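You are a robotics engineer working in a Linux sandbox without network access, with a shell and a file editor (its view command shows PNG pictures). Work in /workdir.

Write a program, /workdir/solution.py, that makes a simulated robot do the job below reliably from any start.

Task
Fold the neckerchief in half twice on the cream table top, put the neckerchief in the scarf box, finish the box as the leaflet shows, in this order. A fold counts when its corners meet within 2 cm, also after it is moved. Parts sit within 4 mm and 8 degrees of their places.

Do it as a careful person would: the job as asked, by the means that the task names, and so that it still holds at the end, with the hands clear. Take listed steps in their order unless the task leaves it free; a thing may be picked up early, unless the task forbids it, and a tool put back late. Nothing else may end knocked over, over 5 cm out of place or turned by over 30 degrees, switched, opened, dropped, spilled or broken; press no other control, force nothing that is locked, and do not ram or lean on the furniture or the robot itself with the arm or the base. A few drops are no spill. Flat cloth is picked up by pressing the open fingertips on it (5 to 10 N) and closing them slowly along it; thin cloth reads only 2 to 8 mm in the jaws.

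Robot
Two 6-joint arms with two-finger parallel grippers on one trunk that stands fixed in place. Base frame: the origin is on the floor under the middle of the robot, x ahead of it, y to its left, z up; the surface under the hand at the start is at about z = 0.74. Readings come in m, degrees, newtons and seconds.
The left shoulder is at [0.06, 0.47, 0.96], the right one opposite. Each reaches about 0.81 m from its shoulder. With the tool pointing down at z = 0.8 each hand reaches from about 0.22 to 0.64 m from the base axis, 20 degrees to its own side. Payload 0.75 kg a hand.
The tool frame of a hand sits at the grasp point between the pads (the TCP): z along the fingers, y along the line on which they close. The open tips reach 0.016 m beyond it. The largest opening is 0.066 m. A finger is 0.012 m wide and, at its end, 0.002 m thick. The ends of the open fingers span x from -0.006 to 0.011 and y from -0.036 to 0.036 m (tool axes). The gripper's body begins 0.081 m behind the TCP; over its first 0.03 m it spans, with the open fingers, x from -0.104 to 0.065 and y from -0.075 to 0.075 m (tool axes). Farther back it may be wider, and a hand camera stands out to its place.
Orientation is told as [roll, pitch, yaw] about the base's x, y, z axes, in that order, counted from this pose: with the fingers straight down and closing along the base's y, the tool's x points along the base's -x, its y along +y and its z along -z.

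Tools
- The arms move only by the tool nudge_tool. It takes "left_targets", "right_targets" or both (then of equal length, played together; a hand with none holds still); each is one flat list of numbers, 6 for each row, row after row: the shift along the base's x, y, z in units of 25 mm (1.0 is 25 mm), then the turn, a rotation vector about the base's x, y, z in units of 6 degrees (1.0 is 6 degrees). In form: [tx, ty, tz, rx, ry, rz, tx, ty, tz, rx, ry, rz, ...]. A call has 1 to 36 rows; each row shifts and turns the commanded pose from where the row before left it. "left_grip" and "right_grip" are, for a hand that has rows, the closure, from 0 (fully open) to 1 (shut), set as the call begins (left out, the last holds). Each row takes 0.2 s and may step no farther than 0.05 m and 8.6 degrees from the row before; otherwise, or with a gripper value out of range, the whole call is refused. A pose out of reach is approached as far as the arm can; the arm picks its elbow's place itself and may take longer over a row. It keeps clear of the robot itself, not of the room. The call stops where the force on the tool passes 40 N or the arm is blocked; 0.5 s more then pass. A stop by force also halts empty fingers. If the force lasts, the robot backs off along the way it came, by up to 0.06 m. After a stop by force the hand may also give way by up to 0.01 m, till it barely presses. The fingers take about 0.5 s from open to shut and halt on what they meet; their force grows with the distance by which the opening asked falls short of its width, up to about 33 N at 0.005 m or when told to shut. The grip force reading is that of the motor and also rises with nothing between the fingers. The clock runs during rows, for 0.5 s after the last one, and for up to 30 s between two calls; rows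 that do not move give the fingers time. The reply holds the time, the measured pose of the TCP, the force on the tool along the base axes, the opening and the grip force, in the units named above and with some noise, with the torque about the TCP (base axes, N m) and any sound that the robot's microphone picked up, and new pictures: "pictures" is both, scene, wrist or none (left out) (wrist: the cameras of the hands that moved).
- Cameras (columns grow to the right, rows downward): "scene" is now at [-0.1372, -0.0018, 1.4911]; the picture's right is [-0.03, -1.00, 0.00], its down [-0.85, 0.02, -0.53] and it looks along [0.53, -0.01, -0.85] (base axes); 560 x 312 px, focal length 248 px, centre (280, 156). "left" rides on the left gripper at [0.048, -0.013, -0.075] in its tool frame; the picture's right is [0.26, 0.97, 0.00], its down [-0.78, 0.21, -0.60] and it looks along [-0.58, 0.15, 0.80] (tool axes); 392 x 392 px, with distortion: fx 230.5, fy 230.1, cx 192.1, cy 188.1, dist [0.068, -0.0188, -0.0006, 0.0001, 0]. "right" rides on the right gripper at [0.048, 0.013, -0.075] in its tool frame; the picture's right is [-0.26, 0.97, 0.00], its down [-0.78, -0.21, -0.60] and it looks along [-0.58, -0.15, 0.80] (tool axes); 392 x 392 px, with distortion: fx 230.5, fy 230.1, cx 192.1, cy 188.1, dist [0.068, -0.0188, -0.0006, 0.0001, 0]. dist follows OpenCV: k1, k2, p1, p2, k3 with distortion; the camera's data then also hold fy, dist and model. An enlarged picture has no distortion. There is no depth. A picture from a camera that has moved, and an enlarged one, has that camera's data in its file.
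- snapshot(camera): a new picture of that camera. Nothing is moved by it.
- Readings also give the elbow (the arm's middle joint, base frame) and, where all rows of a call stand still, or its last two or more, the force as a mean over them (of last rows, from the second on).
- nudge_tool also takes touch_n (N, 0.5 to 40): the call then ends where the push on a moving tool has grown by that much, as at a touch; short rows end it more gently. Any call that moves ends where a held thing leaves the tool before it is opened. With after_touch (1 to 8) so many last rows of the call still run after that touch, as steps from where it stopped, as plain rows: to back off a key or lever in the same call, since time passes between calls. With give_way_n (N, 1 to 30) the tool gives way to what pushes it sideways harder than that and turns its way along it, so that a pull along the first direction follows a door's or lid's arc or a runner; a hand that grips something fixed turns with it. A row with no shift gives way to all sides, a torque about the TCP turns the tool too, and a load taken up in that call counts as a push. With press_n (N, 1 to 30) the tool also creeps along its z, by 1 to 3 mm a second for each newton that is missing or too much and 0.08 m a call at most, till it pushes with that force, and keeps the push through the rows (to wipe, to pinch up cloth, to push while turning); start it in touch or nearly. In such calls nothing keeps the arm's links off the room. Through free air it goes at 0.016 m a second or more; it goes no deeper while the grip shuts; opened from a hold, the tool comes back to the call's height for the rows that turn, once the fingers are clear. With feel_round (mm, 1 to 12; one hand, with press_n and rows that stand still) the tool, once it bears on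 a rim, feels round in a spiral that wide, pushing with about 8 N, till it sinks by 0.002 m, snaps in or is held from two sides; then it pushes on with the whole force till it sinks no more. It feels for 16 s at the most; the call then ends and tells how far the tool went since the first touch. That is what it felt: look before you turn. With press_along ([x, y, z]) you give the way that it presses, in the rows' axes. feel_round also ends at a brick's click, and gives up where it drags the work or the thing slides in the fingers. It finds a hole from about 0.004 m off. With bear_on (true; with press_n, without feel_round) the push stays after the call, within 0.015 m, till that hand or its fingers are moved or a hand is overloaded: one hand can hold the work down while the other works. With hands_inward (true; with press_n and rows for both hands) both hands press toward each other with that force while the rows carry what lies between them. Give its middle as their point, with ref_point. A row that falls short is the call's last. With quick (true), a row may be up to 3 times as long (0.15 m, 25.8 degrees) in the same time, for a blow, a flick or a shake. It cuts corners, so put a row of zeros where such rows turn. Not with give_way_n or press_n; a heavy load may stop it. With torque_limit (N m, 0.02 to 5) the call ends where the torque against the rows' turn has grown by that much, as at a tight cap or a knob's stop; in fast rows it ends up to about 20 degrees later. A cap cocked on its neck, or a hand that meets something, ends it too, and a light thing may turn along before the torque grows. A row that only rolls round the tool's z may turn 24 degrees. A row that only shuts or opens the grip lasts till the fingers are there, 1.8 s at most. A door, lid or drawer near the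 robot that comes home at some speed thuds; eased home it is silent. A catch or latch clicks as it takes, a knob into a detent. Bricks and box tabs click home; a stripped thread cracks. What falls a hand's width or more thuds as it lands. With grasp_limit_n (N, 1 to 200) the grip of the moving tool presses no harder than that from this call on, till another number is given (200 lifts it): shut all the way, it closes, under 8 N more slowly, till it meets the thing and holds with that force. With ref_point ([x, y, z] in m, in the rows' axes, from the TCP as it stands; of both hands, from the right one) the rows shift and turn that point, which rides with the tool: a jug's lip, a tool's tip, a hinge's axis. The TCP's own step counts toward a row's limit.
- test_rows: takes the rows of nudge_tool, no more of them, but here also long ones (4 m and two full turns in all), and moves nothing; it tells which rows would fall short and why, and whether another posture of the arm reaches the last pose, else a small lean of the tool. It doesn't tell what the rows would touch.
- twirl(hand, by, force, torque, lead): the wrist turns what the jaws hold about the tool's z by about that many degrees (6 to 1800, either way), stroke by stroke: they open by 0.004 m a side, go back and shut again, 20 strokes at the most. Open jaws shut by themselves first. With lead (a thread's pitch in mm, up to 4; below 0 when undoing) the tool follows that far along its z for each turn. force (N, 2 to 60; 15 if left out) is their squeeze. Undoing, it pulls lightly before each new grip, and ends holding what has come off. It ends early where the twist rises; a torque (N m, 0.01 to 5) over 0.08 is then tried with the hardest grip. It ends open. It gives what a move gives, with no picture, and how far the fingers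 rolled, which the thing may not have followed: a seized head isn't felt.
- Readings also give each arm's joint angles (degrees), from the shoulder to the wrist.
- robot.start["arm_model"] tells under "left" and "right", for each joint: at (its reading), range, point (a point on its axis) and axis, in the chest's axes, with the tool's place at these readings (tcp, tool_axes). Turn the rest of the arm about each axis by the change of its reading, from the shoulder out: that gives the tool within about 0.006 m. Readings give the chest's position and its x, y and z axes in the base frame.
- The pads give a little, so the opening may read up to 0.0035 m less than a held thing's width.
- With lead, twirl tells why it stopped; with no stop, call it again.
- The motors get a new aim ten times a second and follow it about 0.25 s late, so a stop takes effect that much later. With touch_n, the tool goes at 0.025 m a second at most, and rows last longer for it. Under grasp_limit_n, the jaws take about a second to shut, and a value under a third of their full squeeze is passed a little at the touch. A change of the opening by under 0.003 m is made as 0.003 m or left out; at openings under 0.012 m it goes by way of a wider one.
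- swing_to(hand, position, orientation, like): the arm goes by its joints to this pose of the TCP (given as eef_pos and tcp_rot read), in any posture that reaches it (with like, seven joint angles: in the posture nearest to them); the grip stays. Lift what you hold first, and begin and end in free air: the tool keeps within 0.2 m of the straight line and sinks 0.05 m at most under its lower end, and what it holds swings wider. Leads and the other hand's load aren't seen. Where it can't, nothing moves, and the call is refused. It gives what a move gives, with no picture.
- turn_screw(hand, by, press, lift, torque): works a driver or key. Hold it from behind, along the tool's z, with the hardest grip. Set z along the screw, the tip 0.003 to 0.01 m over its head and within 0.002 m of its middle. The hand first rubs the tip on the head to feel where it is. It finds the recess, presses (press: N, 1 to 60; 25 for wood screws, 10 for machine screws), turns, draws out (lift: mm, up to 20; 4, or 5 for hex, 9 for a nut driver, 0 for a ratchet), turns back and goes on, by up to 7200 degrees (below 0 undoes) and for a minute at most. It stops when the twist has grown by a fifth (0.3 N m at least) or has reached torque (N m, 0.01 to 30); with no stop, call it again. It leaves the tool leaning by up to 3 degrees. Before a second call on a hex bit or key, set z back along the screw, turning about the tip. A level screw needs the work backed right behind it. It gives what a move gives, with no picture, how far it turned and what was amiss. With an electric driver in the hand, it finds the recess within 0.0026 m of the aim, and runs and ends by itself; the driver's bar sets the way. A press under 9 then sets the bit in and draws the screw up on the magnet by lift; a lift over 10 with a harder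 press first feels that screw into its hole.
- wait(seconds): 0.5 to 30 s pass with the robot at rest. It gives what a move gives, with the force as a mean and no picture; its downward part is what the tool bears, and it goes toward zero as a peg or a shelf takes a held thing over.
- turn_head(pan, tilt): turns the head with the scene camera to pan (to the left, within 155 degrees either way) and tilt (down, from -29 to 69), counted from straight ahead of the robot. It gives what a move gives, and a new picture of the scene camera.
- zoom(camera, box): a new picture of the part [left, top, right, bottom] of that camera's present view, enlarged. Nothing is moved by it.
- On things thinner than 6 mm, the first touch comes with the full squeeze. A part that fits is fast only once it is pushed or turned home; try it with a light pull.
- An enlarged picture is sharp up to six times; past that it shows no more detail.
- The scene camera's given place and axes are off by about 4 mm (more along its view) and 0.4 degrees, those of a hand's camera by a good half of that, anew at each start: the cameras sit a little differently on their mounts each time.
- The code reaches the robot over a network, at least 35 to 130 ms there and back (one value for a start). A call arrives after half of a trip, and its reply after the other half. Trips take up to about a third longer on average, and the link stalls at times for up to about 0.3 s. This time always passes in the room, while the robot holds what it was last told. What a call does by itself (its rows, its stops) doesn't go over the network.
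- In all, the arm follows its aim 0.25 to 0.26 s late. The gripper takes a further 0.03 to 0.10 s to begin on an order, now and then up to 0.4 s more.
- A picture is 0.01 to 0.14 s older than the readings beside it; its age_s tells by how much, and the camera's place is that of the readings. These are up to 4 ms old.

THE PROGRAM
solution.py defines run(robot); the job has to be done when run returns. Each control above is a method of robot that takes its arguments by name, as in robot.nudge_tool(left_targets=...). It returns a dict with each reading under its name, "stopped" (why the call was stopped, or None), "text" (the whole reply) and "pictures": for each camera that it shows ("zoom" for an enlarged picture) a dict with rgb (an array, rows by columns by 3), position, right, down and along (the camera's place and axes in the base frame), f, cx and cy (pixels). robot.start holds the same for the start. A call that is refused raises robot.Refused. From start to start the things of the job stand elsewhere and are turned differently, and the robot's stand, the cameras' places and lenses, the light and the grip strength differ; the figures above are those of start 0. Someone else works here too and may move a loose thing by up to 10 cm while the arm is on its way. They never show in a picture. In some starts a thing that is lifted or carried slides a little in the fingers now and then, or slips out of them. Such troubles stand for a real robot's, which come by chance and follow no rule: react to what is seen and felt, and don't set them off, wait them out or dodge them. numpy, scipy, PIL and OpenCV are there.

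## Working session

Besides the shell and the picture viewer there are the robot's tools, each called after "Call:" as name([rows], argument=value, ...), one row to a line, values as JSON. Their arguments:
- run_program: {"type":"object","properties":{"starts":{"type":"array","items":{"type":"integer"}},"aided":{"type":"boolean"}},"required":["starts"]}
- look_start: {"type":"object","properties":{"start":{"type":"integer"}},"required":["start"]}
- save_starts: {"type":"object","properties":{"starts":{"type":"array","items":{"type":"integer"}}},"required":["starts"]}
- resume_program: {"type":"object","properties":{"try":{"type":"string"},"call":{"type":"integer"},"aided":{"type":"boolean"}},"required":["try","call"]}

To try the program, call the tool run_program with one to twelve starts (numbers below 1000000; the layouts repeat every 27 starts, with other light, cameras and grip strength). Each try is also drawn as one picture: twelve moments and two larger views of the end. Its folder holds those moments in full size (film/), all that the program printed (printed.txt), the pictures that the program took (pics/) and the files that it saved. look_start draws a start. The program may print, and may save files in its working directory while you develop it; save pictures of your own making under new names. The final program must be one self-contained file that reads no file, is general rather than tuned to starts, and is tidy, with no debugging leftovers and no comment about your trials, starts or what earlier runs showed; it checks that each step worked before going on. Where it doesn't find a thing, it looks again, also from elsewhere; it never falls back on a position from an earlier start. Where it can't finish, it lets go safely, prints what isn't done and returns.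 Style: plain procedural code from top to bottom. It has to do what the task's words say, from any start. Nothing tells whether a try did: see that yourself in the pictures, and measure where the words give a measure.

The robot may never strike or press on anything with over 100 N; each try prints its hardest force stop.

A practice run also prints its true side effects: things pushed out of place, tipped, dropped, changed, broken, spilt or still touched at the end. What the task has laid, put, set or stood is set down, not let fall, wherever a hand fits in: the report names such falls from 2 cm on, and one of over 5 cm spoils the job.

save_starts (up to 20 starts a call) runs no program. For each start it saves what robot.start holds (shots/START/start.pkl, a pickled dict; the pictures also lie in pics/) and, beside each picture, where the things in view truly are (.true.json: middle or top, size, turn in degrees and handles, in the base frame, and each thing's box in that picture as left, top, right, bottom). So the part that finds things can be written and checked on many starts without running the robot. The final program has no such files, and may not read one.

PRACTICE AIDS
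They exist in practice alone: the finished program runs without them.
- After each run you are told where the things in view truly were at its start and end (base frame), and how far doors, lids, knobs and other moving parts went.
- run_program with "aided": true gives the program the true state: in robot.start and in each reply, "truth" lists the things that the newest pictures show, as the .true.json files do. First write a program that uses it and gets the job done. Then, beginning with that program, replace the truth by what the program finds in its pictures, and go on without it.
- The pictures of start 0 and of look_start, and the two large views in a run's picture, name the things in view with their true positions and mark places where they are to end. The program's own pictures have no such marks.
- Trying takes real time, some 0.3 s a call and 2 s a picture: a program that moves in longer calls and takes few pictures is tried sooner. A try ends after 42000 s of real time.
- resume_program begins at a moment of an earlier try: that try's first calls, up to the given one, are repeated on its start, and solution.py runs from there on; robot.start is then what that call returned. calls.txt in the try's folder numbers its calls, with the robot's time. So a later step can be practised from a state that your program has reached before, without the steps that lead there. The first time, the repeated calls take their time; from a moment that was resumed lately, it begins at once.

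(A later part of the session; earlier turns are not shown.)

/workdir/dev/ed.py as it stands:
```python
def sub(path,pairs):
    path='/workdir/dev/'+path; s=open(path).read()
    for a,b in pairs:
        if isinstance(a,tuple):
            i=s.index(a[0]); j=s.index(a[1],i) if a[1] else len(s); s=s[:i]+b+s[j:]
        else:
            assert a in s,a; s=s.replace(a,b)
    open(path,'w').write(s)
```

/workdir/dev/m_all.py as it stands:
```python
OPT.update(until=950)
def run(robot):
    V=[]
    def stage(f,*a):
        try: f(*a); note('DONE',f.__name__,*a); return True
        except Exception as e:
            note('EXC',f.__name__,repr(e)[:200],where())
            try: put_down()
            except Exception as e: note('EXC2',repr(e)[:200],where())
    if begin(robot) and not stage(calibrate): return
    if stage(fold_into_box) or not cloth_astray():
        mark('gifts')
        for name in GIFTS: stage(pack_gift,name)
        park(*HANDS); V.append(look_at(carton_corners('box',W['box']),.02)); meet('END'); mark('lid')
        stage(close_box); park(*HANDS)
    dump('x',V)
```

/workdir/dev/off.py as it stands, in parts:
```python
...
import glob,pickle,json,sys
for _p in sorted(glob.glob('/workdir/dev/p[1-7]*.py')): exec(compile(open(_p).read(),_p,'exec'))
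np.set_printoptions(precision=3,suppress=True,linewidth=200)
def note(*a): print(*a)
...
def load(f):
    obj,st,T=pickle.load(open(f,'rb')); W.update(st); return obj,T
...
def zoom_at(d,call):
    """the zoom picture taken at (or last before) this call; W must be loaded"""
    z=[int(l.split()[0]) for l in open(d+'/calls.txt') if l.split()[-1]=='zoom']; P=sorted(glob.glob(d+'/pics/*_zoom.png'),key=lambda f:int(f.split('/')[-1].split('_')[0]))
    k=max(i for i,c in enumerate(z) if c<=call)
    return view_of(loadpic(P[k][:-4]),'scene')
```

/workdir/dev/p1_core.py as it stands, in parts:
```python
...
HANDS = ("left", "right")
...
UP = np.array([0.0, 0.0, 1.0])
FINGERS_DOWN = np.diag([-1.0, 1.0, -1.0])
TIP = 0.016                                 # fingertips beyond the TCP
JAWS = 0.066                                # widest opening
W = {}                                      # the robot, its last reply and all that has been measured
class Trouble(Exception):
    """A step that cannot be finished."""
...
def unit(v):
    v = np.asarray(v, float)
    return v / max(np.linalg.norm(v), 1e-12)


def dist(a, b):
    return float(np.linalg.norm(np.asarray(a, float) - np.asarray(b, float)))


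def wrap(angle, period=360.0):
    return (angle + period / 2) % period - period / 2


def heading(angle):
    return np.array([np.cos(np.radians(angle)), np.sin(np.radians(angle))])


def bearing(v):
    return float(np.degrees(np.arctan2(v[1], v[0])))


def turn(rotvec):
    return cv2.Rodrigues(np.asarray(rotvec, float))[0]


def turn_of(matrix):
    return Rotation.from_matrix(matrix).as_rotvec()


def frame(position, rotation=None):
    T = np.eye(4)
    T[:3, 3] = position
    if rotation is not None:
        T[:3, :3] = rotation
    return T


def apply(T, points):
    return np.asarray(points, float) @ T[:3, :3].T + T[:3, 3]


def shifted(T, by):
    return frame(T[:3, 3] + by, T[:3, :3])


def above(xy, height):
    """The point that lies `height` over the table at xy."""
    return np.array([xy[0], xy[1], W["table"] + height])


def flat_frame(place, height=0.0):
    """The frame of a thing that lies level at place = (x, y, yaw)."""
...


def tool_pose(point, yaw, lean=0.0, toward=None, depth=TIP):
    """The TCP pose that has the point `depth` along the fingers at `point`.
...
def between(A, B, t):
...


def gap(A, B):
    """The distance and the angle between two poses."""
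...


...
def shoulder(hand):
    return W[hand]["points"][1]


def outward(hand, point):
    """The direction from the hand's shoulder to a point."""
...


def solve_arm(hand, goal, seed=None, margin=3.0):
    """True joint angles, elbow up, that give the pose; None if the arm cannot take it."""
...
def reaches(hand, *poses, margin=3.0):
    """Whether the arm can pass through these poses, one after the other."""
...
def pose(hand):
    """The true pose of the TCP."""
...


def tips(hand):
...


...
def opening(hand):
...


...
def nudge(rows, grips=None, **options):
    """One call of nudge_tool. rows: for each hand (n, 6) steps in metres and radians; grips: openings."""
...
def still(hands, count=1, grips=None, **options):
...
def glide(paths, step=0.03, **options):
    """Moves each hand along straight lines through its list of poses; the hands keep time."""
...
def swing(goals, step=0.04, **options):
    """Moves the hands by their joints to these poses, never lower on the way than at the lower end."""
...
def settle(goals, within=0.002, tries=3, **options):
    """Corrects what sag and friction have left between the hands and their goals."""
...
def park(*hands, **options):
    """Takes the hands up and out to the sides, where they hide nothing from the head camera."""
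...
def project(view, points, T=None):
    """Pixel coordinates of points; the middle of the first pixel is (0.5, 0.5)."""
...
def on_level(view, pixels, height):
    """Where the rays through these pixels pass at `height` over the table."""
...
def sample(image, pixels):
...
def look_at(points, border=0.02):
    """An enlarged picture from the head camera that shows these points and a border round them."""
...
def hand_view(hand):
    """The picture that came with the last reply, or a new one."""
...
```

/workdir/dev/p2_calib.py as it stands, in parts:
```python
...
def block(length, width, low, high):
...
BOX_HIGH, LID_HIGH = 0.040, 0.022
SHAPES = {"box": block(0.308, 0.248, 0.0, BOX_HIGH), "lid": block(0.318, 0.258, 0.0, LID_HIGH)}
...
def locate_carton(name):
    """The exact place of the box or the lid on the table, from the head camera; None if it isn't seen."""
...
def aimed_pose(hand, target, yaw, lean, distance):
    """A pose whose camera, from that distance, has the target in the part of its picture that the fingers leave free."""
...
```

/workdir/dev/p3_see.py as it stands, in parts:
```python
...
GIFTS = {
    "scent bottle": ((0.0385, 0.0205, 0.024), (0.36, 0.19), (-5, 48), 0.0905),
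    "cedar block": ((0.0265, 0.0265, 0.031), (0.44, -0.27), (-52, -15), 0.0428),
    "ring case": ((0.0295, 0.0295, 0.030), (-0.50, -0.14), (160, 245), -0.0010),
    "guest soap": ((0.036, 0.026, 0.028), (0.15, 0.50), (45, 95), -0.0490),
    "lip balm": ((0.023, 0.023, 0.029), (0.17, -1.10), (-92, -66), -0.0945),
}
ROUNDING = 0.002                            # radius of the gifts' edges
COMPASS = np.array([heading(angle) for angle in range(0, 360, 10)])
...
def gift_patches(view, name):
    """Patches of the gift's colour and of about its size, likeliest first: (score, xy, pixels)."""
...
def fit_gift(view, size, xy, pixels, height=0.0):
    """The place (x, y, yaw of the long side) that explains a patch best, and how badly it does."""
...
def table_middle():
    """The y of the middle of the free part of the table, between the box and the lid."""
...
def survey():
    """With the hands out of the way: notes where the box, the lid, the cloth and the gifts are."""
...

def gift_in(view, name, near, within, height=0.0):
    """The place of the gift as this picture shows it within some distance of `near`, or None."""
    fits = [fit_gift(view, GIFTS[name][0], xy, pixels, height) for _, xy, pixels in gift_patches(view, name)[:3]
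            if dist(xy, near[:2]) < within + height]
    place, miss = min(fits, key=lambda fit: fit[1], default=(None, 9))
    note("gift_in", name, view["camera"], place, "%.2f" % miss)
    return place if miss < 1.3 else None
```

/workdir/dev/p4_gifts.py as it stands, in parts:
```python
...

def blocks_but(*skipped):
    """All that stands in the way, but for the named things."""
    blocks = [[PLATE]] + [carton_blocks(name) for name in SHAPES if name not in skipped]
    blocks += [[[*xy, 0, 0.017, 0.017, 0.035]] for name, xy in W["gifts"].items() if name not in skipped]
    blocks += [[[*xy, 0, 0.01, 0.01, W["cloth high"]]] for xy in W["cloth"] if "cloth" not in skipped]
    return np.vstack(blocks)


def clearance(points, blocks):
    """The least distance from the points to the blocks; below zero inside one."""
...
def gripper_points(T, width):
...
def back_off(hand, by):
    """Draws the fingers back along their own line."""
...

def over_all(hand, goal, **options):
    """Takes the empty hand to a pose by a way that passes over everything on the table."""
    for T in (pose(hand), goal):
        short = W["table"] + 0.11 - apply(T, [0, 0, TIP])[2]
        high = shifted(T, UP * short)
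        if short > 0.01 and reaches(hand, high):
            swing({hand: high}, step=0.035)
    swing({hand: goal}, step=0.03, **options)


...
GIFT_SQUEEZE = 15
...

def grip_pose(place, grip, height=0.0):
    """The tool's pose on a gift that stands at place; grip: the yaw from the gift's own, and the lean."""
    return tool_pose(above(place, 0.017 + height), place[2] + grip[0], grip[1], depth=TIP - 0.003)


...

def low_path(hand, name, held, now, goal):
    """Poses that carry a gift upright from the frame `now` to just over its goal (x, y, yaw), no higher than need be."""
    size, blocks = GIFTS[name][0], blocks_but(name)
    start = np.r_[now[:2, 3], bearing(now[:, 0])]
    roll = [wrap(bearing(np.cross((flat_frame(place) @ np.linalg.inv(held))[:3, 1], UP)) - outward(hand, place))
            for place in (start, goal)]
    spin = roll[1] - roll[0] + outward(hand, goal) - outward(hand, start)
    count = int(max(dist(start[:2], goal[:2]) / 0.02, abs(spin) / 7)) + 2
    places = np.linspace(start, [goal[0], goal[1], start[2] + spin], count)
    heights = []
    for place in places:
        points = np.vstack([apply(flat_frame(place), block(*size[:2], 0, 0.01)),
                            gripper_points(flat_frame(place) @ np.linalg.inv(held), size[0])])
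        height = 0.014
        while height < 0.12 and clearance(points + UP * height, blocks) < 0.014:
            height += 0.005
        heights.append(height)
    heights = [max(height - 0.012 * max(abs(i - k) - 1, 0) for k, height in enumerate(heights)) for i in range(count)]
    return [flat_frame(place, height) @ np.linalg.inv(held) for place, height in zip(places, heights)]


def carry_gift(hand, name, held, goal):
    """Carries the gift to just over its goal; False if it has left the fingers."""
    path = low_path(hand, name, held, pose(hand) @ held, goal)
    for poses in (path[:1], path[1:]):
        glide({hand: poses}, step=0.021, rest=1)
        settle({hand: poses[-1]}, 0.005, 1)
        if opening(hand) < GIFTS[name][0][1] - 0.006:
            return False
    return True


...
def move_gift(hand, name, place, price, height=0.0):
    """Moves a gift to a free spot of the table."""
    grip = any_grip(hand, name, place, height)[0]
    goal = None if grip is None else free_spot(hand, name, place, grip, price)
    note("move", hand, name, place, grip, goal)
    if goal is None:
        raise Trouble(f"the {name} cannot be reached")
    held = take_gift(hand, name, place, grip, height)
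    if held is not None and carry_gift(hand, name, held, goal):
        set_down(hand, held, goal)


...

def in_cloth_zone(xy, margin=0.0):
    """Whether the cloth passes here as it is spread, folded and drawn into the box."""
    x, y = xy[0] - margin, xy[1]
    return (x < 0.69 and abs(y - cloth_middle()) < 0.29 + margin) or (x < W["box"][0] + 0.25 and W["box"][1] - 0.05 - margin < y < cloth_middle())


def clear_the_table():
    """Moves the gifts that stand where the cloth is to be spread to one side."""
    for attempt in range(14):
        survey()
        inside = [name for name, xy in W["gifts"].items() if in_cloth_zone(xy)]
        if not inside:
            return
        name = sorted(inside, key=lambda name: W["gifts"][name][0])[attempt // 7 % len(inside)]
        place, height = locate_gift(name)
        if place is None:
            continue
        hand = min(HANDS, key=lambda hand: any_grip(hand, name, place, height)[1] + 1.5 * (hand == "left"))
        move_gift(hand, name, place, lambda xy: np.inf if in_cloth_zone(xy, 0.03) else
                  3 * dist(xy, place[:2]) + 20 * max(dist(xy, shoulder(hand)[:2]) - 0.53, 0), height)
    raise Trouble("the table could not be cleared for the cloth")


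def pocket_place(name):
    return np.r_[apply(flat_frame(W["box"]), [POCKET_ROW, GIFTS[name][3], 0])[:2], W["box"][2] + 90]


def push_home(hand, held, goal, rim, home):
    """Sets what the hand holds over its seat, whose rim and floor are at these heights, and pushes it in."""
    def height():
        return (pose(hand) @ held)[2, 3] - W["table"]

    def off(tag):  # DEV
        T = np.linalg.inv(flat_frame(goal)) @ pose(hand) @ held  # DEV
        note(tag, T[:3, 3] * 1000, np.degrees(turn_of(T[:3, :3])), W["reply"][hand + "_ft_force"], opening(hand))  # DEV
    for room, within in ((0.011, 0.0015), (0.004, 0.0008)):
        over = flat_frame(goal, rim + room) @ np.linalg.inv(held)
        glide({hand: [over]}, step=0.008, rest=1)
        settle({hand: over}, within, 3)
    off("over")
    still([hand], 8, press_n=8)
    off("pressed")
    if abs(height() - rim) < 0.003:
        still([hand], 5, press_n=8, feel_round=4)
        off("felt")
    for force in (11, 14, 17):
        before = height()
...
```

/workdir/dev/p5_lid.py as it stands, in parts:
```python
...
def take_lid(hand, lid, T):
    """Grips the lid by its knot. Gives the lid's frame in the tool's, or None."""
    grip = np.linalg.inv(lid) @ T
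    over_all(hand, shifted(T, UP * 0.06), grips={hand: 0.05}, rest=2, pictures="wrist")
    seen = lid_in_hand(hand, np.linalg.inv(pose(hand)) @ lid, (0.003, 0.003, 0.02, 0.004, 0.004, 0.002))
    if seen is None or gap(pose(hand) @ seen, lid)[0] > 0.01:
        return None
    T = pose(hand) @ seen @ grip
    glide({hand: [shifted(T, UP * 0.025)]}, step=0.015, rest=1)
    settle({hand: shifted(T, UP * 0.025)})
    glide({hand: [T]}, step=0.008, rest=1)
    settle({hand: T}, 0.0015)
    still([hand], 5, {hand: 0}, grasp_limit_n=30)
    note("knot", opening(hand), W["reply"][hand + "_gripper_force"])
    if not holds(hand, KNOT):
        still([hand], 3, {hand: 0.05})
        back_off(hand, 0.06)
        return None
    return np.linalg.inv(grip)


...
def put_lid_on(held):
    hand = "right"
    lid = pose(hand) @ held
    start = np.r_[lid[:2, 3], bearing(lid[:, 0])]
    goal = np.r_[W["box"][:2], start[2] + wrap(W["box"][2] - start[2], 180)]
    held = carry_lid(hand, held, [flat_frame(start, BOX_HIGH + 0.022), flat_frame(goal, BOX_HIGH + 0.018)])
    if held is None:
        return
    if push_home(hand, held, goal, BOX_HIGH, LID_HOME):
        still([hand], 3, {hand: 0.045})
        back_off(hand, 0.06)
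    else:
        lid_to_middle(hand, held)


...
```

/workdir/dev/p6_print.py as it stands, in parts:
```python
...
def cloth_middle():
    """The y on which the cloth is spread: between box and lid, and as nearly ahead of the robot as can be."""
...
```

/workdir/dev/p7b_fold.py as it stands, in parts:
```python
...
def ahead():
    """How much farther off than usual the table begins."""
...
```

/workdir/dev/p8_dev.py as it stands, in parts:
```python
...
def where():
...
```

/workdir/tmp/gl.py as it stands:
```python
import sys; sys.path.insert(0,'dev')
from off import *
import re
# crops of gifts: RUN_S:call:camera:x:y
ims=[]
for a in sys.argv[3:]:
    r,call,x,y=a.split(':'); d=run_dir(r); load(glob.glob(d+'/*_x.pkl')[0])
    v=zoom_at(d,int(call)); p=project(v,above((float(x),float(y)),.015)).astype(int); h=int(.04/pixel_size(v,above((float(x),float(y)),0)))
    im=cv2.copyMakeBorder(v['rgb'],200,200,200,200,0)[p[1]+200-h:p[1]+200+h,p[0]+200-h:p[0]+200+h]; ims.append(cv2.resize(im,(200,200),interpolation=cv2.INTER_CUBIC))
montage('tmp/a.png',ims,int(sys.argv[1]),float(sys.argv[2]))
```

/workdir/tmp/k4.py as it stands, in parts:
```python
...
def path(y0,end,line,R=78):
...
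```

```bash
cd /workdir; cat > tmp/e1.py <<'EOF'
import sys; sys.path.insert(0,'/workdir/dev')
from ed import sub
sub('p3_see.py',[
(("def gift_in(",None),'''def support(view, pixels):
    """The height of what a gift seen at these pixels stands on (the lid, the box's insert or floor, the table), and its xy."""
    for name, height, start in (("lid", LID_HIGH, -1.0), ("box", POCKET_TOP, POCKET_ROW - 0.029), ("box", 0.011, -1.0)):
        xy = on_level(view, pixels.mean(0), height + 0.014)[:2]
        local = apply(np.linalg.inv(flat_frame(W[name])), [*xy, 0])[:2]
        if local[0] > start and (abs(local) < SHAPES[name][0, :2]).all():
            return height, xy
    return 0.0, on_level(view, pixels.mean(0), 0.014)[:2]


def stances(name):
    """The gift's size and its own frame (z toward its top): as it stands, and as it lies with its top along x."""
    length, width, high = GIFTS[name][0]
    on_side = (high, length, width), frame([-high / 2, 0, width / 2], [[0, 0, 1], [1, 0, 0], [0, 1, 0]])
    on_end = (high, width, length), frame([-high / 2, 0, length / 2], [[0, 0, 1], [0, 1, 0], [-1, 0, 0]])
    return [((length, width, high), np.eye(4)), on_side] + [on_end] * (length != width)


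def top_shows(view, name, own):
    """How clearly the cap, or the seam under the gift's lid, shows where it is due for this frame of the gift: 0 to 1."""
    (length, width, _), (red, blue, light) = GIFTS[name][0], view["colour"]
    if name == "scent bottle":
        return float(np.mean(sample(blue, project(view, apply(own, block(0.006, 0.006, 0.028, 0.032)))) < -0.3))
    if name not in SEAMS:
        return 0.0
    eye, marks = apply(np.linalg.inv(own), view["T"][:3, 3]), []
    for face in COMPASS[::9]:
        if unit(eye)[:2] @ face > 0.3:
            line = face * width / 2 + np.linspace(-0.3, 0.3, 9)[:, None] * width * face[::-1]
            image = red if name == "ring case" else -light
            profile = np.array([sample(image, project(view, apply(own, np.c_[line, np.full(9, z)]))).mean()
                                for z in SEAMS[name] + np.arange(-0.005, 0.0051, 0.0005)])
            marks.append((profile[6:-6] - np.maximum(profile[:-12], profile[12:])).max())
    return float(np.clip(max(marks, default=0) / 0.1, 0, 1))


def gift_in(view, name, near, within):
    """The gift as this picture shows it within some distance of `near`, or None."""
    fits = []
    for _, _, pixels in gift_patches(view, name)[:3]:
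        height, xy = support(view, pixels)
        for lying, (size, own) in enumerate(stances(name) if dist(xy, near[:2]) < within else []):
            fitted, miss = fit_gift(view, size, xy, pixels, height)
            for yaw in range(0, 360 if lying else 1, 90 if abs(size[0] - size[1]) < 0.002 else 180):
                place = fitted + [0, 0, yaw]
                doubt = miss - 0.6 * top_shows(view, name, flat_frame(place, height) @ own) + 0.3 * (lying > 0)
                fits.append({"name": name, "size": size, "place": place, "height": height, "lying": lying > 0, "miss": miss, "doubt": doubt})
    gift = min((fit for fit in fits if fit["miss"] < (2.5 if fit["height"] else 1.4)), key=lambda fit: fit["doubt"], default=None)
    note("gift_in", name, view["camera"], gift and (gift["place"], gift["height"], "LYING" * gift["lying"], "%.2f" % gift["miss"]))
    W["fits"] = fits  # DEV
    return gift
'''),
("ROUNDING = 0.002 ",'''SEAMS = {"ring case": 0.0185, "lip balm": 0.0185}
POCKET_ROW, POCKET_TOP, POCKET_FLOOR = 0.123, 0.016, 0.004
ROUNDING = 0.002 '''),
])
EOF
python3 tmp/e1.py
cat > tmp/gv.py <<'EOF'
import sys; sys.path.insert(0,'dev')
import off
from off import *
import re
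off.note=lambda *a:None
# re-run gift_in on the head zooms of a run
R=[]
for d in sorted(glob.glob('runs/%s_*'%sys.argv[1]),key=lambda d:int(d.split('start')[1])):
    load(glob.glob(d+'/*_x.pkl')[0]); W0=pickle.load(open(sorted(glob.glob(d+'/mark_*'))[0],'rb'))[0]; W['lid']=W0['lid']
    seen=set()
    for l in open(d+'/log.txt'):
        m=re.match(r'\d+ #(\d+) gift_in (.*) scene \[(.*)\] ([\d.]+)',l)
        if not m: continue
        call,name,p=int(m[1]),m[2],np.array(m[3].split(),float)
        key=(name,round(p[0],2),round(p[1],2))
        if key in seen: continue
        seen.add(key)
        v=zoom_at(d,call); g=gift_in(v,name,p,.03); F=W['fits']
        if not F: continue
        up=min([f for f in F if not f['lying']],key=lambda f:f['doubt']); ly=min([f for f in F if f['lying']],key=lambda f:f['doubt'])
        R.append((name,ly['doubt']-up['doubt'],d.split('start')[1],call,p[:2].round(3).tolist(),up['height'],round(up['miss'],2),round((up['miss']-up['doubt'])/.6,2),round(ly['miss'],2),round((ly['miss']-ly['doubt']+.3)/.6,2),ly['place'][2].round()))
for n in GIFTS:
    r=sorted([x for x in R if x[0]==n],key=lambda x:x[1]); print(n,len(r),'median margin %.2f'%np.median([x[1] for x in r]),'mark',np.percentile([x[7] for x in r],[10,50]))
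    for x in r[:6]: print('   %.2f'%x[1],*x[2:])
EOF
time python3 tmp/gv.py 095
```

```text
scent bottle 46 median margin 1.10 mark [0.   0.88]
   -0.82 9 574 [0.282, -0.027] 0.0 0.93 0.0 0.41 1.0 135.0
   -0.76 9 614 [0.286, -0.032] 0.0 0.84 0.0 0.38 1.0 139.0
   -0.76 9 648 [0.293, -0.037] 0.0 0.81 0.0 0.35 1.0 144.0
   -0.74 2 587 [0.347, -0.029] 0.0 0.71 0.0 0.27 1.0 139.0
   -0.71 9 668 [0.301, -0.04] 0.0 0.79 0.0 0.37 1.0 145.0
   -0.70 2 565 [0.343, -0.028] 0.0 0.71 0.0 0.3 1.0 137.0
cedar block 34 median margin 0.68 mark [0. 0.]
   0.04 6 462 [0.52, -0.444] 0.016 1.02 0.0 0.75 -0.0 3.0
   0.18 9 827 [0.518, -0.35] 0.016 1.12 0.0 1.0 -0.0 105.0
   0.24 16 570 [0.281, -0.685] 0.0 1.11 0.0 1.05 -0.0 40.0
   0.26 16 581 [0.295, -0.741] 0.0 1.11 0.0 1.07 -0.0 48.0
   0.34 21 660 [0.276, -0.257] 0.0 0.46 0.0 0.5 0.0 137.0
   0.40 21 124 [0.578, 0.139] 0.0 0.23 0.0 0.33 -0.0 21.0
ring case 35 median margin 0.81 mark [0.374 1.   ]
   -0.28 24 710 [0.324, -0.141] 0.0 0.21 0.0 0.23 1.0 218.0
   -0.17 24 741 [0.524, -0.491] 0.016 1.2 0.0 1.17 0.74 190.0
   0.10 1 687 [0.525, -0.392] 0.016 1.07 0.21 1.03 0.48 181.0
   0.24 0 501 [0.62, 0.321] 0.0 0.29 0.0 0.29 0.08 90.0
   0.53 21 26 [0.264, 0.009] 0.0 0.19 0.62 0.2 0.25 319.0
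   0.63 24 687 [0.3, -0.003] 0.0 0.22 0.62 0.25 0.14 44.0
guest soap 30 median margin 0.38 mark [0. 0.]
   0.09 11 1295 [0.593, -0.454] 0.0 1.1 0.0 0.89 -0.0 -3.0
   0.14 2 894 [0.525, -0.345] 0.016 1.19 0.0 1.03 -0.0 15.0
   0.15 16 672 [0.462, -0.686] 0.0 0.58 0.0 0.44 0.0 138.0
   0.19 6 590 [0.514, -0.535] 0.016 1.09 0.0 0.98 -0.0 -3.0
   0.20 6 572 [0.516, -0.535] 0.016 1.2 0.0 1.1 -0.0 -5.0
   0.24 5 731 [0.515, -0.488] 0.016 0.97 0.0 0.91 -0.0 3.0
lip balm 24 median margin 1.28 mark [1. 1.]
   0.81 9 90 [0.663, -0.079] 0.0 0.56 1.0 0.48 0.01 177.0
   0.85 0 69 [0.61, -0.396] 0.0 0.29 1.0 0.27 0.06 328.0
   0.85 1 24 [0.577, -0.351] 0.0 0.91 1.0 0.9 0.06 330.0
   0.86 6 52 [0.581, -0.399] 0.0 0.84 0.92 0.86 0.01 320.0
   0.89 9 945 [0.502, -0.586] 0.0 0.34 1.0 0.33 0.01 316.0
   0.91 11 50 [0.584, -0.206] 0.0 0.48 1.0 0.48 0.0 156.0
real	0m51.321s
user	0m41.731s
sys	0m0.599s
```

```bash
cd /workdir; python3 tmp/gl.py 6 0.8 095_24:710:0.324:-0.141 095_24:741:0.53:-0.491 095_1:687:0.53:-0.392 095_0:501:0.62:0.321 095_21:26:0.264:0.009 095_24:687:0.3:-0.003; grep -n -E "#(68|69|70|71|72|73|74)[0-9] " runs/095_start24/log.txt | cut -c1-170; python3 tmp/gifts.py 095 | grep start24
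```

```text
255:1260 #687 gift_in ring case scene [ 0.3   -0.003 44.554] 0.22
256:1260 #687 pack ring case [ 0.3   -0.003 44.554] (0, 0) 0.127453831750948
257:1270 #689 gift_in ring case right [ 0.303 -0.002 46.079] 0.33
258:1276 #693 at grip [ 1.133 -0.599 -0.443]
259:1278 #694 gripped 0.0292 13.7 [ 0.799  0.206 -0.257]
260:1281 #697 !! nudge_tool stopped in row 10 (right hand): the held thing left the tool; the commanded pose is now the measured one []
261:1296 #710 gift_in ring case scene [ 0.324 -0.141 37.819] 0.21
262:1296 #710 pack ring case [ 0.324 -0.141 37.819] (0, 0) 0.09311559734193456
263:1305 #712 gift_in ring case right [ 0.326 -0.14  38.951] 0.28
264:1308 #714 at grip [ 0.689 -0.034 -0.01 ]
265:1310 #715 gripped 0.0293 13.9 [-0.335 -0.867 -0.922]
266:1330 #727 over [ 1.387  0.994 19.412] [ 0.311 -0.357 -0.31 ] [1.4, -0.8, -0.2] 0.0292
267:1332 #728 pressed [ 4.742  0.557 13.254] [ 0.288 -1.049 -0.18 ] [-4.6, -0.6, 11.6] 0.0293
268:1332 #729 !! nudge_tool stopped in row 5 (right hand): it sank and bears again, or is held from two sides; the commanded pose is now the measured one []
269:1344 #729 felt [5.644 1.095 6.495] [ 0.361 -2.05   0.165] [2.0, -0.5, 1.5] 0.0293
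270:1346 #730 more [9.652 1.195 3.641] [ 0.421 -3.054  0.097] [-6.1, -0.4, 12.3] 0.0293
271:1353 #740 seated? ring case [  0.001  -0.001 -81.933] 2.002181769718259
272:1353 #741 gift_in ring case scene [ 0.524 -0.491  9.82 ] 1.31
273:1353 #747 seated? ring case [  0.001  -0.001 -81.811] 1.980720494124391
274:1353 #748 gift_in ring case scene [ 0.524 -0.491  9.427] 1.32
start24 scent +1 -1 z8.0 | cedar -1 -0 z3.5 | ring  +1 +1 z10.0 | guest +0 -0 z4.0 | lip b -1 -1 z3.5
```

View /workdir/tmp/a.png

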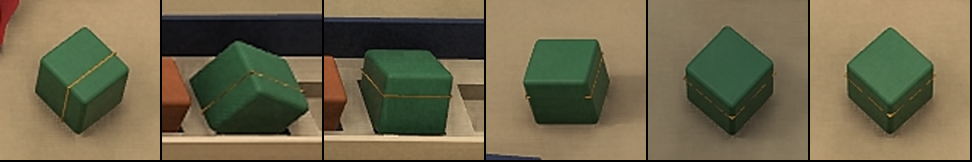

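```bash
cd /workdir; cat > tmp/e2.py <<'EOF'
import sys; sys.path.insert(0,'/workdir/dev')
from ed import sub
sub('p3_see.py',[
('''    """The gift's size and its own frame (z toward its top): as it stands, and as it lies with its top along x."""''',
 '''    """The gift's size and its own frame (z toward its top): as it stands, as it lies with its top along x, and upside down."""'''),
('''    return [((length, width, high), np.eye(4)), on_side] + [on_end] * (length != width)''',
 '''    on_top = (length, width, high), frame([0, 0, high], FINGERS_DOWN)
    return [((length, width, high), np.eye(4)), on_side] + [on_end] * (length != width) + [on_top] * (name in SEAMS)'''),
("if unit(eye)[:2] @ face > 0.3:","if unit(eye)[:2] @ face > 0.25:"),
("+ 0.3 * (lying > 0)","+ 0.35 * (lying > 0)"),
])
sub('p4_gifts.py',[
("POCKET_ROW, POCKET_TOP, POCKET_FLOOR = 0.123, 0.016, 0.004\n",""),
('''def blocks_but(*skipped):''','''def box_parts():
    """The box's four walls and the insert with the pockets."""
    length, width, _ = SHAPES["box"][0]
    parts = [(x, 0, 0.002, width, BOX_HIGH) for x in (-length, length)] + [(0, y, length, 0.002, BOX_HIGH) for y in (-width, width)]
    parts += [(POCKET_ROW, 0, 0.029, width, POCKET_TOP - 0.003)]
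    return np.array([[*apply(flat_frame(W["box"]), [x, y, 0])[:2], W["box"][2], *rest] for x, y, *rest in parts])


def blocks_but(*skipped):'''),
('''def over_all(hand''','''def sink(hand, goal, stalls):
    """Lowers the hand in short steps straight over its goal, till it is there or has stalled so many times in a row.

    Steps that never go back up keep the joints' friction, and with it the hand's place, steady.
    """
    lags = []
    for _ in range(45):
        if pose(hand)[2, 3] < goal[2, 3] or len(lags) == stalls:
            break
        aim = between(pose(hand), goal, 0.6)
        aim[2, 3] = pose(hand)[2, 3] - 0.003
        glide({hand: [aim]}, rest=1)
        lag = pose(hand)[2, 3] - aim[2, 3]
        lags = lags + [lag] if lag > 0.0017 else []
        note("  sink", (pose(hand) - goal)[:3, 3] * 1000, W["reply"][hand + "_ft_force"])
    if lags:
        nudge({hand: [[0, 0, sum(lags), 0, 0, 0]]})


def release(hand, by=0.016):
    still([hand], 3, {hand: min(opening(hand) + by, JAWS)})
    back_off(hand, 0.06)


def set_down(hand, goal):
    """Lowers what the hand holds till it stands, with the tool at about this pose, and lets go."""
    for room in (0.02, 0.012, 0.005):
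        if pose(hand)[2, 3] > goal[2, 3] + room + 0.002:
            glide({hand: [shifted(goal, UP * room)]}, step=0.008, rest=1)
    sink(hand, shifted(goal, -0.006 * UP), 2)
    note("set down", (pose(hand) - goal)[:3, 3] * 1000)
    release(hand)


def unload():
    """Sets down, straight under the hands, a gift or the lid that they still hold."""
    for hand in HANDS:
        if opening(hand) > 0.015 and W["reply"][hand + "_gripper_force"] > 5:
            sink(hand, shifted(pose(hand), UP * (W["table"] + 0.008 - tips(hand)[2])), 3)
            release(hand)


def over_all(hand'''),
(("def grip_pose(","def low_path("),'''def grip_pose(gift, grip):
    """The tool's pose on a gift; grip: the yaw from the gift's own, the lean, and the height over the gift's foot."""
    yaw, lean, height = grip
    point = apply(flat_frame(gift["place"], gift["height"]), [0.003 * gift["lying"], 0, height + 0.00014 * abs(lean)])
    return tool_pose(point, gift["place"][2] + yaw, lean, depth=TIP - 0.003)


def grip_width(gift, grip):
    return gift["size"][0 if round(grip[0] / 90) % 2 else 1]


def pose_cost(hand, T, width, blocks, room):
    """How awkward a pose over the table is; None if the hand cannot take it and come to it along its fingers."""
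    q, points = solve_arm(hand, T), gripper_points(T, width)
    if q is None or points[:, 2].min() < W["table"] or not reaches(hand, shifted(T, -0.06 * T[:3, 2])) or not reaches(hand, shifted(T, UP * 0.04)):
        return None
    return 0.4 * abs(q[5]) + 300 * max(room - clearance(points, blocks), 0)


def plan_grip(hand, gift, turns, leans, heights):
    """The best grip among these turns, leans and heights, with its cost; the grip is None if there is none."""
    place, best = gift["place"], (None, np.inf)
    blocks = np.vstack([blocks_but(gift["name"], "box", *["cloth"] * (gift["height"] > 0)), box_parts()])
    for yaw in turns:
        for height in heights:
            for lean in leans:
                grip = yaw, lean if abs(wrap(place[2] + yaw - outward(hand, place))) < 90 else -lean, height
                cost = pose_cost(hand, grip_pose(gift, grip), grip_width(gift, grip) + 0.02, blocks, 0.006)
                if cost is not None:
                    best = min(best, (grip, cost + lean / 20 + abs(wrap(yaw, 90)) / 10 + 20 * (height - heights[0])), key=lambda choice: choice[1])
                    break
    return best


def any_grip(hand, gift):
    return plan_grip(hand, gift, range(0, 360, 15), range(0, 61, 6), (0.01, 0.017) if gift["height"] else (0.01,))


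def holds(hand, width):
    return width - 0.005 < opening(hand) < width + 0.003


def take_gift(hand, gift, grip):
    """Looks at the gift from close by and grips it. Gives the gift's frame in the tool's, or None."""
    size, place, width = gift["size"], gift["place"], grip_width(gift, grip)
    T = grip_pose(gift, grip)
    over_all(hand, shifted(T, -0.06 * T[:3, 2]), grips={hand: JAWS}, rest=2, pictures="wrist")
    view = hand_view(hand)
    fits = [fit_gift(view, size, place[:2], pixels, gift["height"]) for _, xy, pixels in gift_patches(view, gift["name"])[:3]
            if dist(xy, place[:2]) < 0.02 + 2 * gift["height"]]
    seen, miss = min(fits, key=lambda fit: fit[1], default=(place, np.inf))
    turned = wrap(seen[2] - place[2], 90 if abs(size[0] - size[1]) < 0.002 else 180)
    note("close", gift["name"], (seen - place) * [1000, 1000, 0], turned, miss)
    if miss > (2.5 if gift["height"] else 1.4) or abs(turned) > 20 or dist(seen[:2], place[:2]) > 0.015:
        return None
    place = np.r_[seen[:2], place[2] + turned]
    T = grip_pose({**gift, "place": place}, grip)
    near = shifted(T, -0.03 * T[:3, 2])
    glide({hand: [near]}, step=0.015, rest=1, grips={hand: width + 0.02 + 0.0004 * abs(wrap(grip[0], 90))})
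    settle({hand: near})
    glide({hand: [T]}, step=0.01, rest=1)
    if gap(pose(hand), T)[0] < 0.009:
        settle({hand: T}, 0.0015)
    note("at grip", (pose(hand) - T)[:3, 3] * 1000)
    still([hand], 5, {hand: 0}, grasp_limit_n=GIFT_SQUEEZE)
    note("gripped", opening(hand), W["reply"][hand + "_gripper_force"], (pose(hand) - T)[:3, 3] * 1000)
    if opening(hand) < min(size) - 0.006:
        release(hand, width + 0.02)
        return None
    if holds(hand, width):                  # the jaws have turned it square to themselves, and centred it
        place[2] += wrap(grip[0], 90)
    held = np.linalg.inv(pose(hand)) @ flat_frame(place, gift["height"])
    held[1, 3] = 0.0
    return held


'''),
('''def low_path(hand, name, held, now, goal):
    """Poses that carry a gift upright from the frame `now` to just over its goal (x, y, yaw), no higher than need be."""
    size, blocks = GIFTS[name][0], blocks_but(name)''','''def low_path(hand, gift, held, now, goal):
    """Poses that carry a gift level from the frame `now` to just over its goal (x, y, yaw), no higher than need be."""
    size, blocks = gift["size"], blocks_but(gift["name"])'''),
(("def carry_gift(","def in_cloth_zone("),'''def carry_gift(hand, gift, held, goal):
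    """Carries the gift to just over its goal; False if it has left the fingers."""
    path = low_path(hand, gift, held, pose(hand) @ held, goal)
    for poses in (path[:1], path[1:]):
        glide({hand: poses}, step=0.021, rest=1)
        if opening(hand) < min(gift["size"]) - 0.006:
            return False
        settle({hand: poses[-1]}, 0.005, 1)
    if gap(pose(hand), path[-1])[0] > 0.02:
        raise Trouble(f"the way of the {gift['name']} is blocked")
    return True


def righting(T, gift, spin):
    """Poses from the grip T on that lift a lying gift, turn its top up and hold it where it then stands."""
    middle, across = above(gift["place"], gift["size"][2] / 2), np.append(heading(gift["place"][2] + 90), 0)
    steps = [(0, 0.034), *((t, 0.034) for t in np.linspace(0.2, 1, 5)), (1, gift["size"][0] / 2)]
    return [frame(above(middle, height), turn(UP * np.radians(spin * t)) @ turn(-across * np.pi / 2 * t)) @ shifted(T, -middle)
            for t, height in steps]


def plan_righting(gift):
    """(hand, grip, spin) by which a lying gift can be stood on its foot where it is; None if there is none."""
    blocks = blocks_but(gift["name"])
    for spin in (0, 35, -35, 70, -70):
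        for hand in HANDS[::-1]:
            for grip in ((0, -39, 0.009), (180, 51, 0.009), (0, -33, 0.009), (180, 57, 0.009)):
                T = grip_pose(gift, grip)
                path = [shifted(T, -0.06 * T[:3, 2]), T, *righting(T, gift, spin)]
                path.append(shifted(path[-1], -0.06 * path[-1][:3, 2]))
                if reaches(hand, *path) and min(clearance(gripper_points(T, gift["size"][1] + 0.02), blocks) for T in path) > 0.015:
                    return hand, grip, spin
    return None


def stand_up(gift, hand, grip, spin):
    held = take_gift(hand, gift, grip)
    if held is not None:
        T = pose(hand) @ held
        *path, goal = righting(pose(hand), {**gift, "place": np.r_[T[:2, 3], bearing(T[:, 0])]}, spin)
        glide({hand: path}, step=0.012, rest=1)
        if opening(hand) > min(gift["size"]) - 0.006:
            set_down(hand, goal)


def free_spot(hand, gift, grip, price, suits):
    """The place on bare table, clear of all else, to which the hand can carry the gift at the lowest price(xy)."""
    blocks, y = blocks_but(gift["name"]), table_middle()
    spots = [(price(xy), xy) for xy in np.mgrid[0.26 + ahead():0.63:0.02, y - 0.6:y + 0.61:0.02].reshape(2, -1).T
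             if 0.24 < dist(xy, shoulder(hand)[:2]) < 0.68]
    spots = [(cost + 60 * max(0.06 - room, 0), xy) for cost, xy in spots if cost < np.inf
             for room in [clearance([above(xy, 0.0)], blocks)] if room > 0.035]
    now = flat_frame(gift["place"] + [0, 0, wrap(grip[0], 90)], gift["height"])
    held = np.linalg.inv(grip_pose(gift, grip)) @ now
    choices = []
    for cost, xy in sorted(spots, key=lambda spot: spot[0])[:40]:
        for yaw in range(0, 360, 45):
            awkward = pose_cost(hand, flat_frame([*xy, yaw]) @ np.linalg.inv(held), max(gift["size"]) + 0.016, blocks, 0.015)
            if awkward is not None:
                choices.append((cost + awkward, (*xy, yaw)))
    for _, goal in sorted(choices)[:120]:
        if suits({**gift, "place": np.array(goal), "height": 0.0}) and reaches(hand, *low_path(hand, gift, held, now, goal), margin=1.0):
            return np.array(goal)
    return None


def move_gift(hand, gift, price, suits=bool):
    """Moves a gift to a free spot of the table; False if there is no way to."""
    grip = any_grip(hand, gift)[0]
    goal = None if grip is None else free_spot(hand, gift, grip, price, suits)
    note("move", hand, gift["name"], gift["place"], grip, goal)
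    if goal is None:
        return False
    held = take_gift(hand, gift, grip)
    if held is not None and carry_gift(hand, gift, held, goal):
        set_down(hand, flat_frame(goal) @ np.linalg.inv(held))
    return True


def locate_gift(name):
    """A gift that the last survey has found, from closer by; None if it is not there."""
    xy = W["gifts"].get(name)
    return None if xy is None else gift_in(look_at([above(xy, 0.015)], 0.04), name, xy, 0.035)


def search_gift(name):
    """Looks with the hands' cameras for a gift that the head camera does not show."""
    for hand, xy in (("right", W["box"][:2] + [0.12, 0.0]), ("right", W["box"][:2] + [-0.05, 0.1]), ("left", W["lid"][:2] + [0.1, 0.0]),
                     ("left", (0.45, cloth_middle()))):
        poses = (aimed_pose(hand, above(xy, 0.0), outward(hand, xy), lean, 0.34) for lean in (15, 30, 0, 45))
        T = next((T for T in poses if reaches(hand, T)), None)
        if T is not None:
            swing({hand: T}, rest=2, pictures="wrist", grips={hand: JAWS})
            gift = gift_in(hand_view(hand), name, xy, 0.3)
            park(hand)
            if gift is not None:
                return gift
    return None


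'''),
(("def clear_the_table(",None),'''def clear_the_table():
    """Moves the gifts that stand where the cloth is to be spread to one side."""
    stays = []
    for attempt in range(14):
        survey()
        inside = [name for name, xy in W["gifts"].items() if in_cloth_zone(xy) and stays.count(name) < 2]
        if not inside:
            return
        name = min(inside, key=lambda name: (stays.count(name), W["gifts"][name][0]))
        gift = locate_gift(name)
        hands = [] if gift is None else sorted(HANDS, key=lambda hand: any_grip(hand, gift)[1] + 1.5 * (hand == "left"))
        if not any(move_gift(hand, gift, lambda xy: np.inf if in_cloth_zone(xy, 0.03) else
                             3 * dist(xy, gift["place"][:2]) + 20 * max(dist(xy, shoulder(hand)[:2]) - 0.53, 0)) for hand in hands):
            stays.append(name)


def pocket_place(name):
    return np.r_[apply(flat_frame(W["box"]), [POCKET_ROW, GIFTS[name][3], 0])[:2], W["box"][2] + 90]


def push_home(hand, held, goal, rim, home):
    """Sets what the hand holds over its seat, whose rim and floor are at these heights, and pushes it in."""
    def height():
        return (pose(hand) @ held)[2, 3] - W["table"]

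    def seat(height):
        return flat_frame(goal, height) @ np.linalg.inv(held)

    def off(tag):  # DEV
        T = np.linalg.inv(flat_frame(goal)) @ pose(hand) @ held  # DEV
        note(tag, T[:3, 3] * 1000, np.degrees(turn_of(T[:3, :3])), W["reply"][hand + "_ft_force"], opening(hand))  # DEV
    for room in (0.022, 0.015, 0.009):
        glide({hand: [seat(min(rim + room, height() - 0.002))]}, step=0.008, rest=1)
    off("over")
    sink(hand, seat(home - 0.003), 3)
    off("sunk")
    if abs(height() - rim) < 0.003:
        still([hand], 5, press_n=8, feel_round=4)
        off("felt")
        sink(hand, seat(home - 0.003), 3)
        off("sunk")
    return height() < home + 0.006


def seat_gift(gift, grip):
    """Takes the gift with upright fingers and pushes it into its pocket; puts it back if it won't go in."""
    hand, name = "right", gift["name"]
    held = take_gift(hand, gift, grip)
    if held is not None and not holds(hand, grip_width(gift, grip)):
        release(hand)
    elif held is not None:
        goal = np.r_[pocket_place(name)[:2], W["box"][2] + (90 if name == "scent bottle" else 0) - grip[0]]
        if carry_gift(hand, gift, held, goal) and push_home(hand, held, goal, POCKET_TOP, POCKET_FLOOR):
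            release(hand, 0.008)
        elif opening(hand) > min(gift["size"]) - 0.006 and carry_gift(hand, gift, held, gift["place"]):
            set_down(hand, flat_frame(gift["place"]) @ np.linalg.inv(held))


def press_down(name):
    """Pushes with shut fingertips on a gift that stands too high in its pocket."""
    top = GIFTS[name][0][2] + POCKET_FLOOR + 0.009 * (name == "scent bottle")
    goal = tool_pose(above(pocket_place(name), top), W["box"][2])
    over_all("right", shifted(goal, UP * 0.05), grips={"right": 0.004})
    for room in (0.033, 0.024, 0.016):
        glide({"right": [shifted(goal, UP * room)]}, step=0.01, rest=1)
    sink("right", shifted(goal, -0.003 * UP), 3)
    note("pressed down", name, (pose("right") - goal)[:3, 3] * 1000)
    back_off("right", 0.06)


def off_seat(view, name):
    """How far from down in its pocket the head camera shows a gift; one that stands too high seems to lie farther off."""
    length, width, high = GIFTS[name][0]
    pocket, sunk, least = pocket_place(name), POCKET_TOP - 0.002, np.inf
    for _, xy, pixels in gift_patches(view, name)[:2]:
        if dist(xy, pocket[:2]) < 0.04:
            place, miss = fit_gift(view, (length, width, high + POCKET_FLOOR - sunk), xy, pixels, sunk)
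            note("seated?", name, (place - pocket) * [1000, 1000, 1], miss)
            least = min(least, dist(place[:2], pocket[:2]) + 0.003 * (miss > 1.3))
    return least


def forward_gift(name):
    """Takes a gift one step nearer to its pocket: onto its foot, to where the right hand reaches it upright, or in."""
    def near(x, y, weight):
        return lambda xy: weight * dist(xy, (x + ahead(), y))
    survey()
    gift = locate_gift(name) or search_gift(name)
    if gift is None:
        return
    if gift["height"] == 0 and gift["lying"]:
        way = plan_righting(gift)
        note("righting", name, way)
        if way is not None:
            return stand_up(gift, *way)
    elif gift["height"] == 0:
        turns = (0, 90, 180, 270) if gift["size"][0] == gift["size"][1] else (0, 180) if name == "scent bottle" else (90, 270)
        grip, cost = plan_grip("right", gift, turns, [0], [0.017])
        note("pack", name, gift["place"], grip, cost)
        if cost < 2.0:
            return seat_gift(gift, grip)
    costs = {hand: any_grip(hand, gift)[1] for hand in HANDS}
    for hand in HANDS[::-1] if costs["right"] < max(3.0, costs["left"]) else HANDS:
        if gift["lying"] and move_gift(hand, gift, near(0.36, W["box"][1] + 0.3, 5), plan_righting):
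            return
        if move_gift(hand, gift, near(0.42, W["box"][1] + 0.22, 5) if hand == "right" else near(0.33, -0.02, 15)):
            return


def pack_gifts():
    """Puts the gifts into their pockets in the leaflet's order, till all of them are seen there."""
    steps = {name: [] for name in GIFTS}
    for attempt in range(60):
        try:
            park(*HANDS)
            box = locate_carton("box")[0]
            W["box"] = W["box"] if box is None else box
            view = look_at([above(pocket_place(name), 0.025) for name in GIFTS], 0.035)
            offs = {name: off_seat(view, name) for name in GIFTS}
            loose = [name for name in GIFTS if offs[name] > 0.003]
            name = next((name for name in loose if len(steps[name]) < 11), None)
            if name is None:
                break
            wedged = offs[name] < 0.012 and steps[name][-2:] != [press_down] * 2
            steps[name].append(press_down if wedged else forward_gift)
            note("GIFT", name, steps[name][-1].__name__)
            steps[name][-1](name)
        except (Trouble, W["robot"].Refused) as trouble:
            note("TROUBLE", trouble, where())
            unload()
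    if loose:
        raise Trouble("not in its pocket: " + ", ".join(loose))
'''),
])
sub('p5_lid.py',[
("        set_down(hand, held, goal)","        set_down(hand, flat_frame(goal) @ np.linalg.inv(held))"),
('''        still([hand], 3, {hand: 0.05})
        back_off(hand, 0.06)
''','''        release(hand, 0.05 - min(opening(hand), 0.035))
'''),
('''        still([hand], 3, {hand: 0.045})
        back_off(hand, 0.06)
''','''        release(hand)
'''),
])
sub('m_all.py',[("        for name in GIFTS: stage(pack_gift,name)\n","        stage(pack_gifts)\n")])
EOF
python3 tmp/e2.py; grep -h "seated?" runs/095_start*/log.txt | grep -v -E "\[ ?-?0\.[1-9]|\[ ?-?0\.0[2-9]" | awk '{$1="";$2="";print}' | sed 's/[][]//g' | awk '{n=NF; d=sqrt($(n-3)^2+$(n-2)^2)*1000; if (d<15) printf "%s %.1f %.2f\n",$2,d,$n}' | sort | uniq | awk '{a[$1]=a[$1]" "$2"/"$3} END {for (k in a) print k, a[k]}'; python3 tmp/gv.py 095 | grep -A3 -E "^(ring|lip)"
```

```text
lip  0.0/0.35 0.0/0.36 0.0/0.59 0.0/0.67 1.0/0.36 1.0/0.39 1.0/0.40 1.0/0.43 1.0/0.58 1.0/0.66 1.4/0.74
scent  0.0/0.76 0.0/0.82 0.0/0.83 0.0/0.92 1.0/0.64 1.0/0.83 1.0/0.86 1.4/1.10 3.2/1.73
ring  0.0/0.69 0.0/0.79 0.0/0.86 1.0/0.97 1.0/1.04 1.0/1.08 1.4/0.79 1.4/0.95 1.4/1.98 1.4/1.99 1.4/2.00 1.4/2.01 1.4/2.02 2.0/1.10 2.0/1.72 2.2/2.00
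cedar  0.0/0.78 0.0/0.86 1.0/0.63 1.0/0.66 1.0/0.70 1.0/0.73 1.0/0.83 1.4/0.72 2.2/0.60 2.2/1.77 4.0/1.24
guest  0.0/0.62 0.0/0.68 1.0/0.64 1.0/0.79 1.0/0.89 1.4/0.64 1.4/1.04 10.0/2.14 2.2/1.86 3.2/1.87 3.2/1.97 3.2/1.99 5.0/2.86 9.0/2.04 9.0/2.05 9.0/2.06 9.0/2.08 9.0/2.09 9.0/2.10 9.0/2.25 9.0/2.26
ring case 35 median margin 0.85 mark [0.62 1.  ]
   -0.22 24 710 [0.324, -0.141] 0.0 0.21 0.01 0.23 0.92 218.0
   -0.12 24 741 [0.524, -0.491] 0.016 1.2 0.0 1.17 0.66 190.0
   0.15 1 687 [0.525, -0.392] 0.016 1.07 0.21 1.03 0.4 181.0
--
lip balm 24 median margin 0.95 mark [1. 1.]
   0.86 9 90 [0.663, -0.079] 0.0 0.56 1.0 0.48 -0.07 177.0
   0.88 12 790 [0.64, -0.538] 0.0 0.4 1.0 0.4 0.04 282.0
   0.90 6 52 [0.581, -0.399] 0.0 0.84 0.92 0.84 -0.08 47.0
```

```bash
cd /workdir
grep -c "" dev/p3_see.py dev/p4_gifts.py; grep -n "^def " dev/p4_gifts.py | tr '\n' ' ' | sed 's/def //g; s/([^)]*)://g'
cat > tmp/rt.py <<'EOF'
import sys; sys.path.insert(0,'dev')
import off,time
from off import *
off.note=lambda *a:None
for s in (0,12,21):
    f=sorted(glob.glob('runs/095_start%d/mark_*'%s))[0]; W.update(pickle.load(open(f,'rb'))[0]); W['cloth']=np.zeros((0,2)); W['gifts']={}
    print('start',s,W['box'],W['lid'])
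    for xy in ((.33,-.05),(.42,W['box'][1]+.22),(.36,W['box'][1]+.3),(.45,.05),(.3,.1)):
        o=[]; t=time.time()
        for yaw in range(0,360,45):
            g=dict(name='scent bottle',size=stances('scent bottle')[1][0],place=np.array([*xy,yaw]),height=0.,lying=True)
            w=plan_righting(g); o.append('-' if w is None else '%s%d/%d'%(w[0][0],w[1][1],w[2]))
        print(np.round(xy,2),*o,'%.1fs'%(time.time()-t))
EOF
python3 tmp/rt.py
```

```text
dev/p3_see.py:171
dev/p4_gifts.py:452
8:carton_blocks 15:box_parts 23:blocks_but 31:clearance 40:gripper_points 48:touch_down 52:lift 56:back_off 61:sink 80:release 85:set_down 95:unload 103:over_all 118:grip_pose 125:grip_width 129:pose_cost 137:plan_grip 152:any_grip 156:holds 160:take_gift 194:low_path 215:carry_gift 228:righting 236:plan_righting 250:stand_up 260:free_spot 281:move_gift 294:locate_gift 300:search_gift 315:in_cloth_zone 321:clear_the_table 337:pocket_place 341:push_home 365:seat_gift 379:press_down 391:off_seat 403:forward_gift 430:pack_gifts start 0 [ 0.387 -0.382  0.057] [ 0.419  0.464 -5.863]
[ 0.33 -0.05] - - - - - - - - 2.9s
[ 0.42 -0.16] r-33/-35 - - r57/0 - - r-33/35 r-33/0 2.7s
[ 0.36 -0.08] r-33/0 - - r-39/0 r57/0 - r-39/70 r-39/0 1.7s
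[0.45 0.05] - l-33/-35 l-39/-70 - l-39/70 - - - 3.0s
[0.3 0.1] - l51/35 - - - - l-33/-35 l-33/-70 3.0s
start 12 [ 0.439 -0.436 -0.031] [  0.459   0.41  -72.075]
[ 0.33 -0.05] - - - - - - - - 3.7s
[ 0.42 -0.22] r-39/-35 r-33/-70 - r57/0 - - r-33/35 r-33/0 1.6s
[ 0.36 -0.14] r-39/0 - r-39/0 r-39/0 r51/0 - r51/0 r-39/0 0.7s
[0.45 0.05] - l-33/-35 l-39/-70 - l-39/70 - - - 3.1s
[0.3 0.1] - l51/35 - - - - l-33/-35 l-33/-70 2.0s
start 21 [ 0.459 -0.439 -1.754] [  0.463   0.4   -30.989]
[ 0.33 -0.05] - - - - - - - - 3.2s
[ 0.42 -0.22] r-39/-35 r-33/-70 - r57/0 - - r-33/35 r-33/0 1.6s
[ 0.36 -0.14] r-39/0 r-33/70 r-39/0 r-39/0 r51/0 - r51/0 r-39/0 1.3s
[0.45 0.05] - l-33/-35 l-39/-70 - l-39/70 - - - 3.5s
[0.3 0.1] - l51/35 - - - - l-33/-35 l-33/-70 4.7s
```

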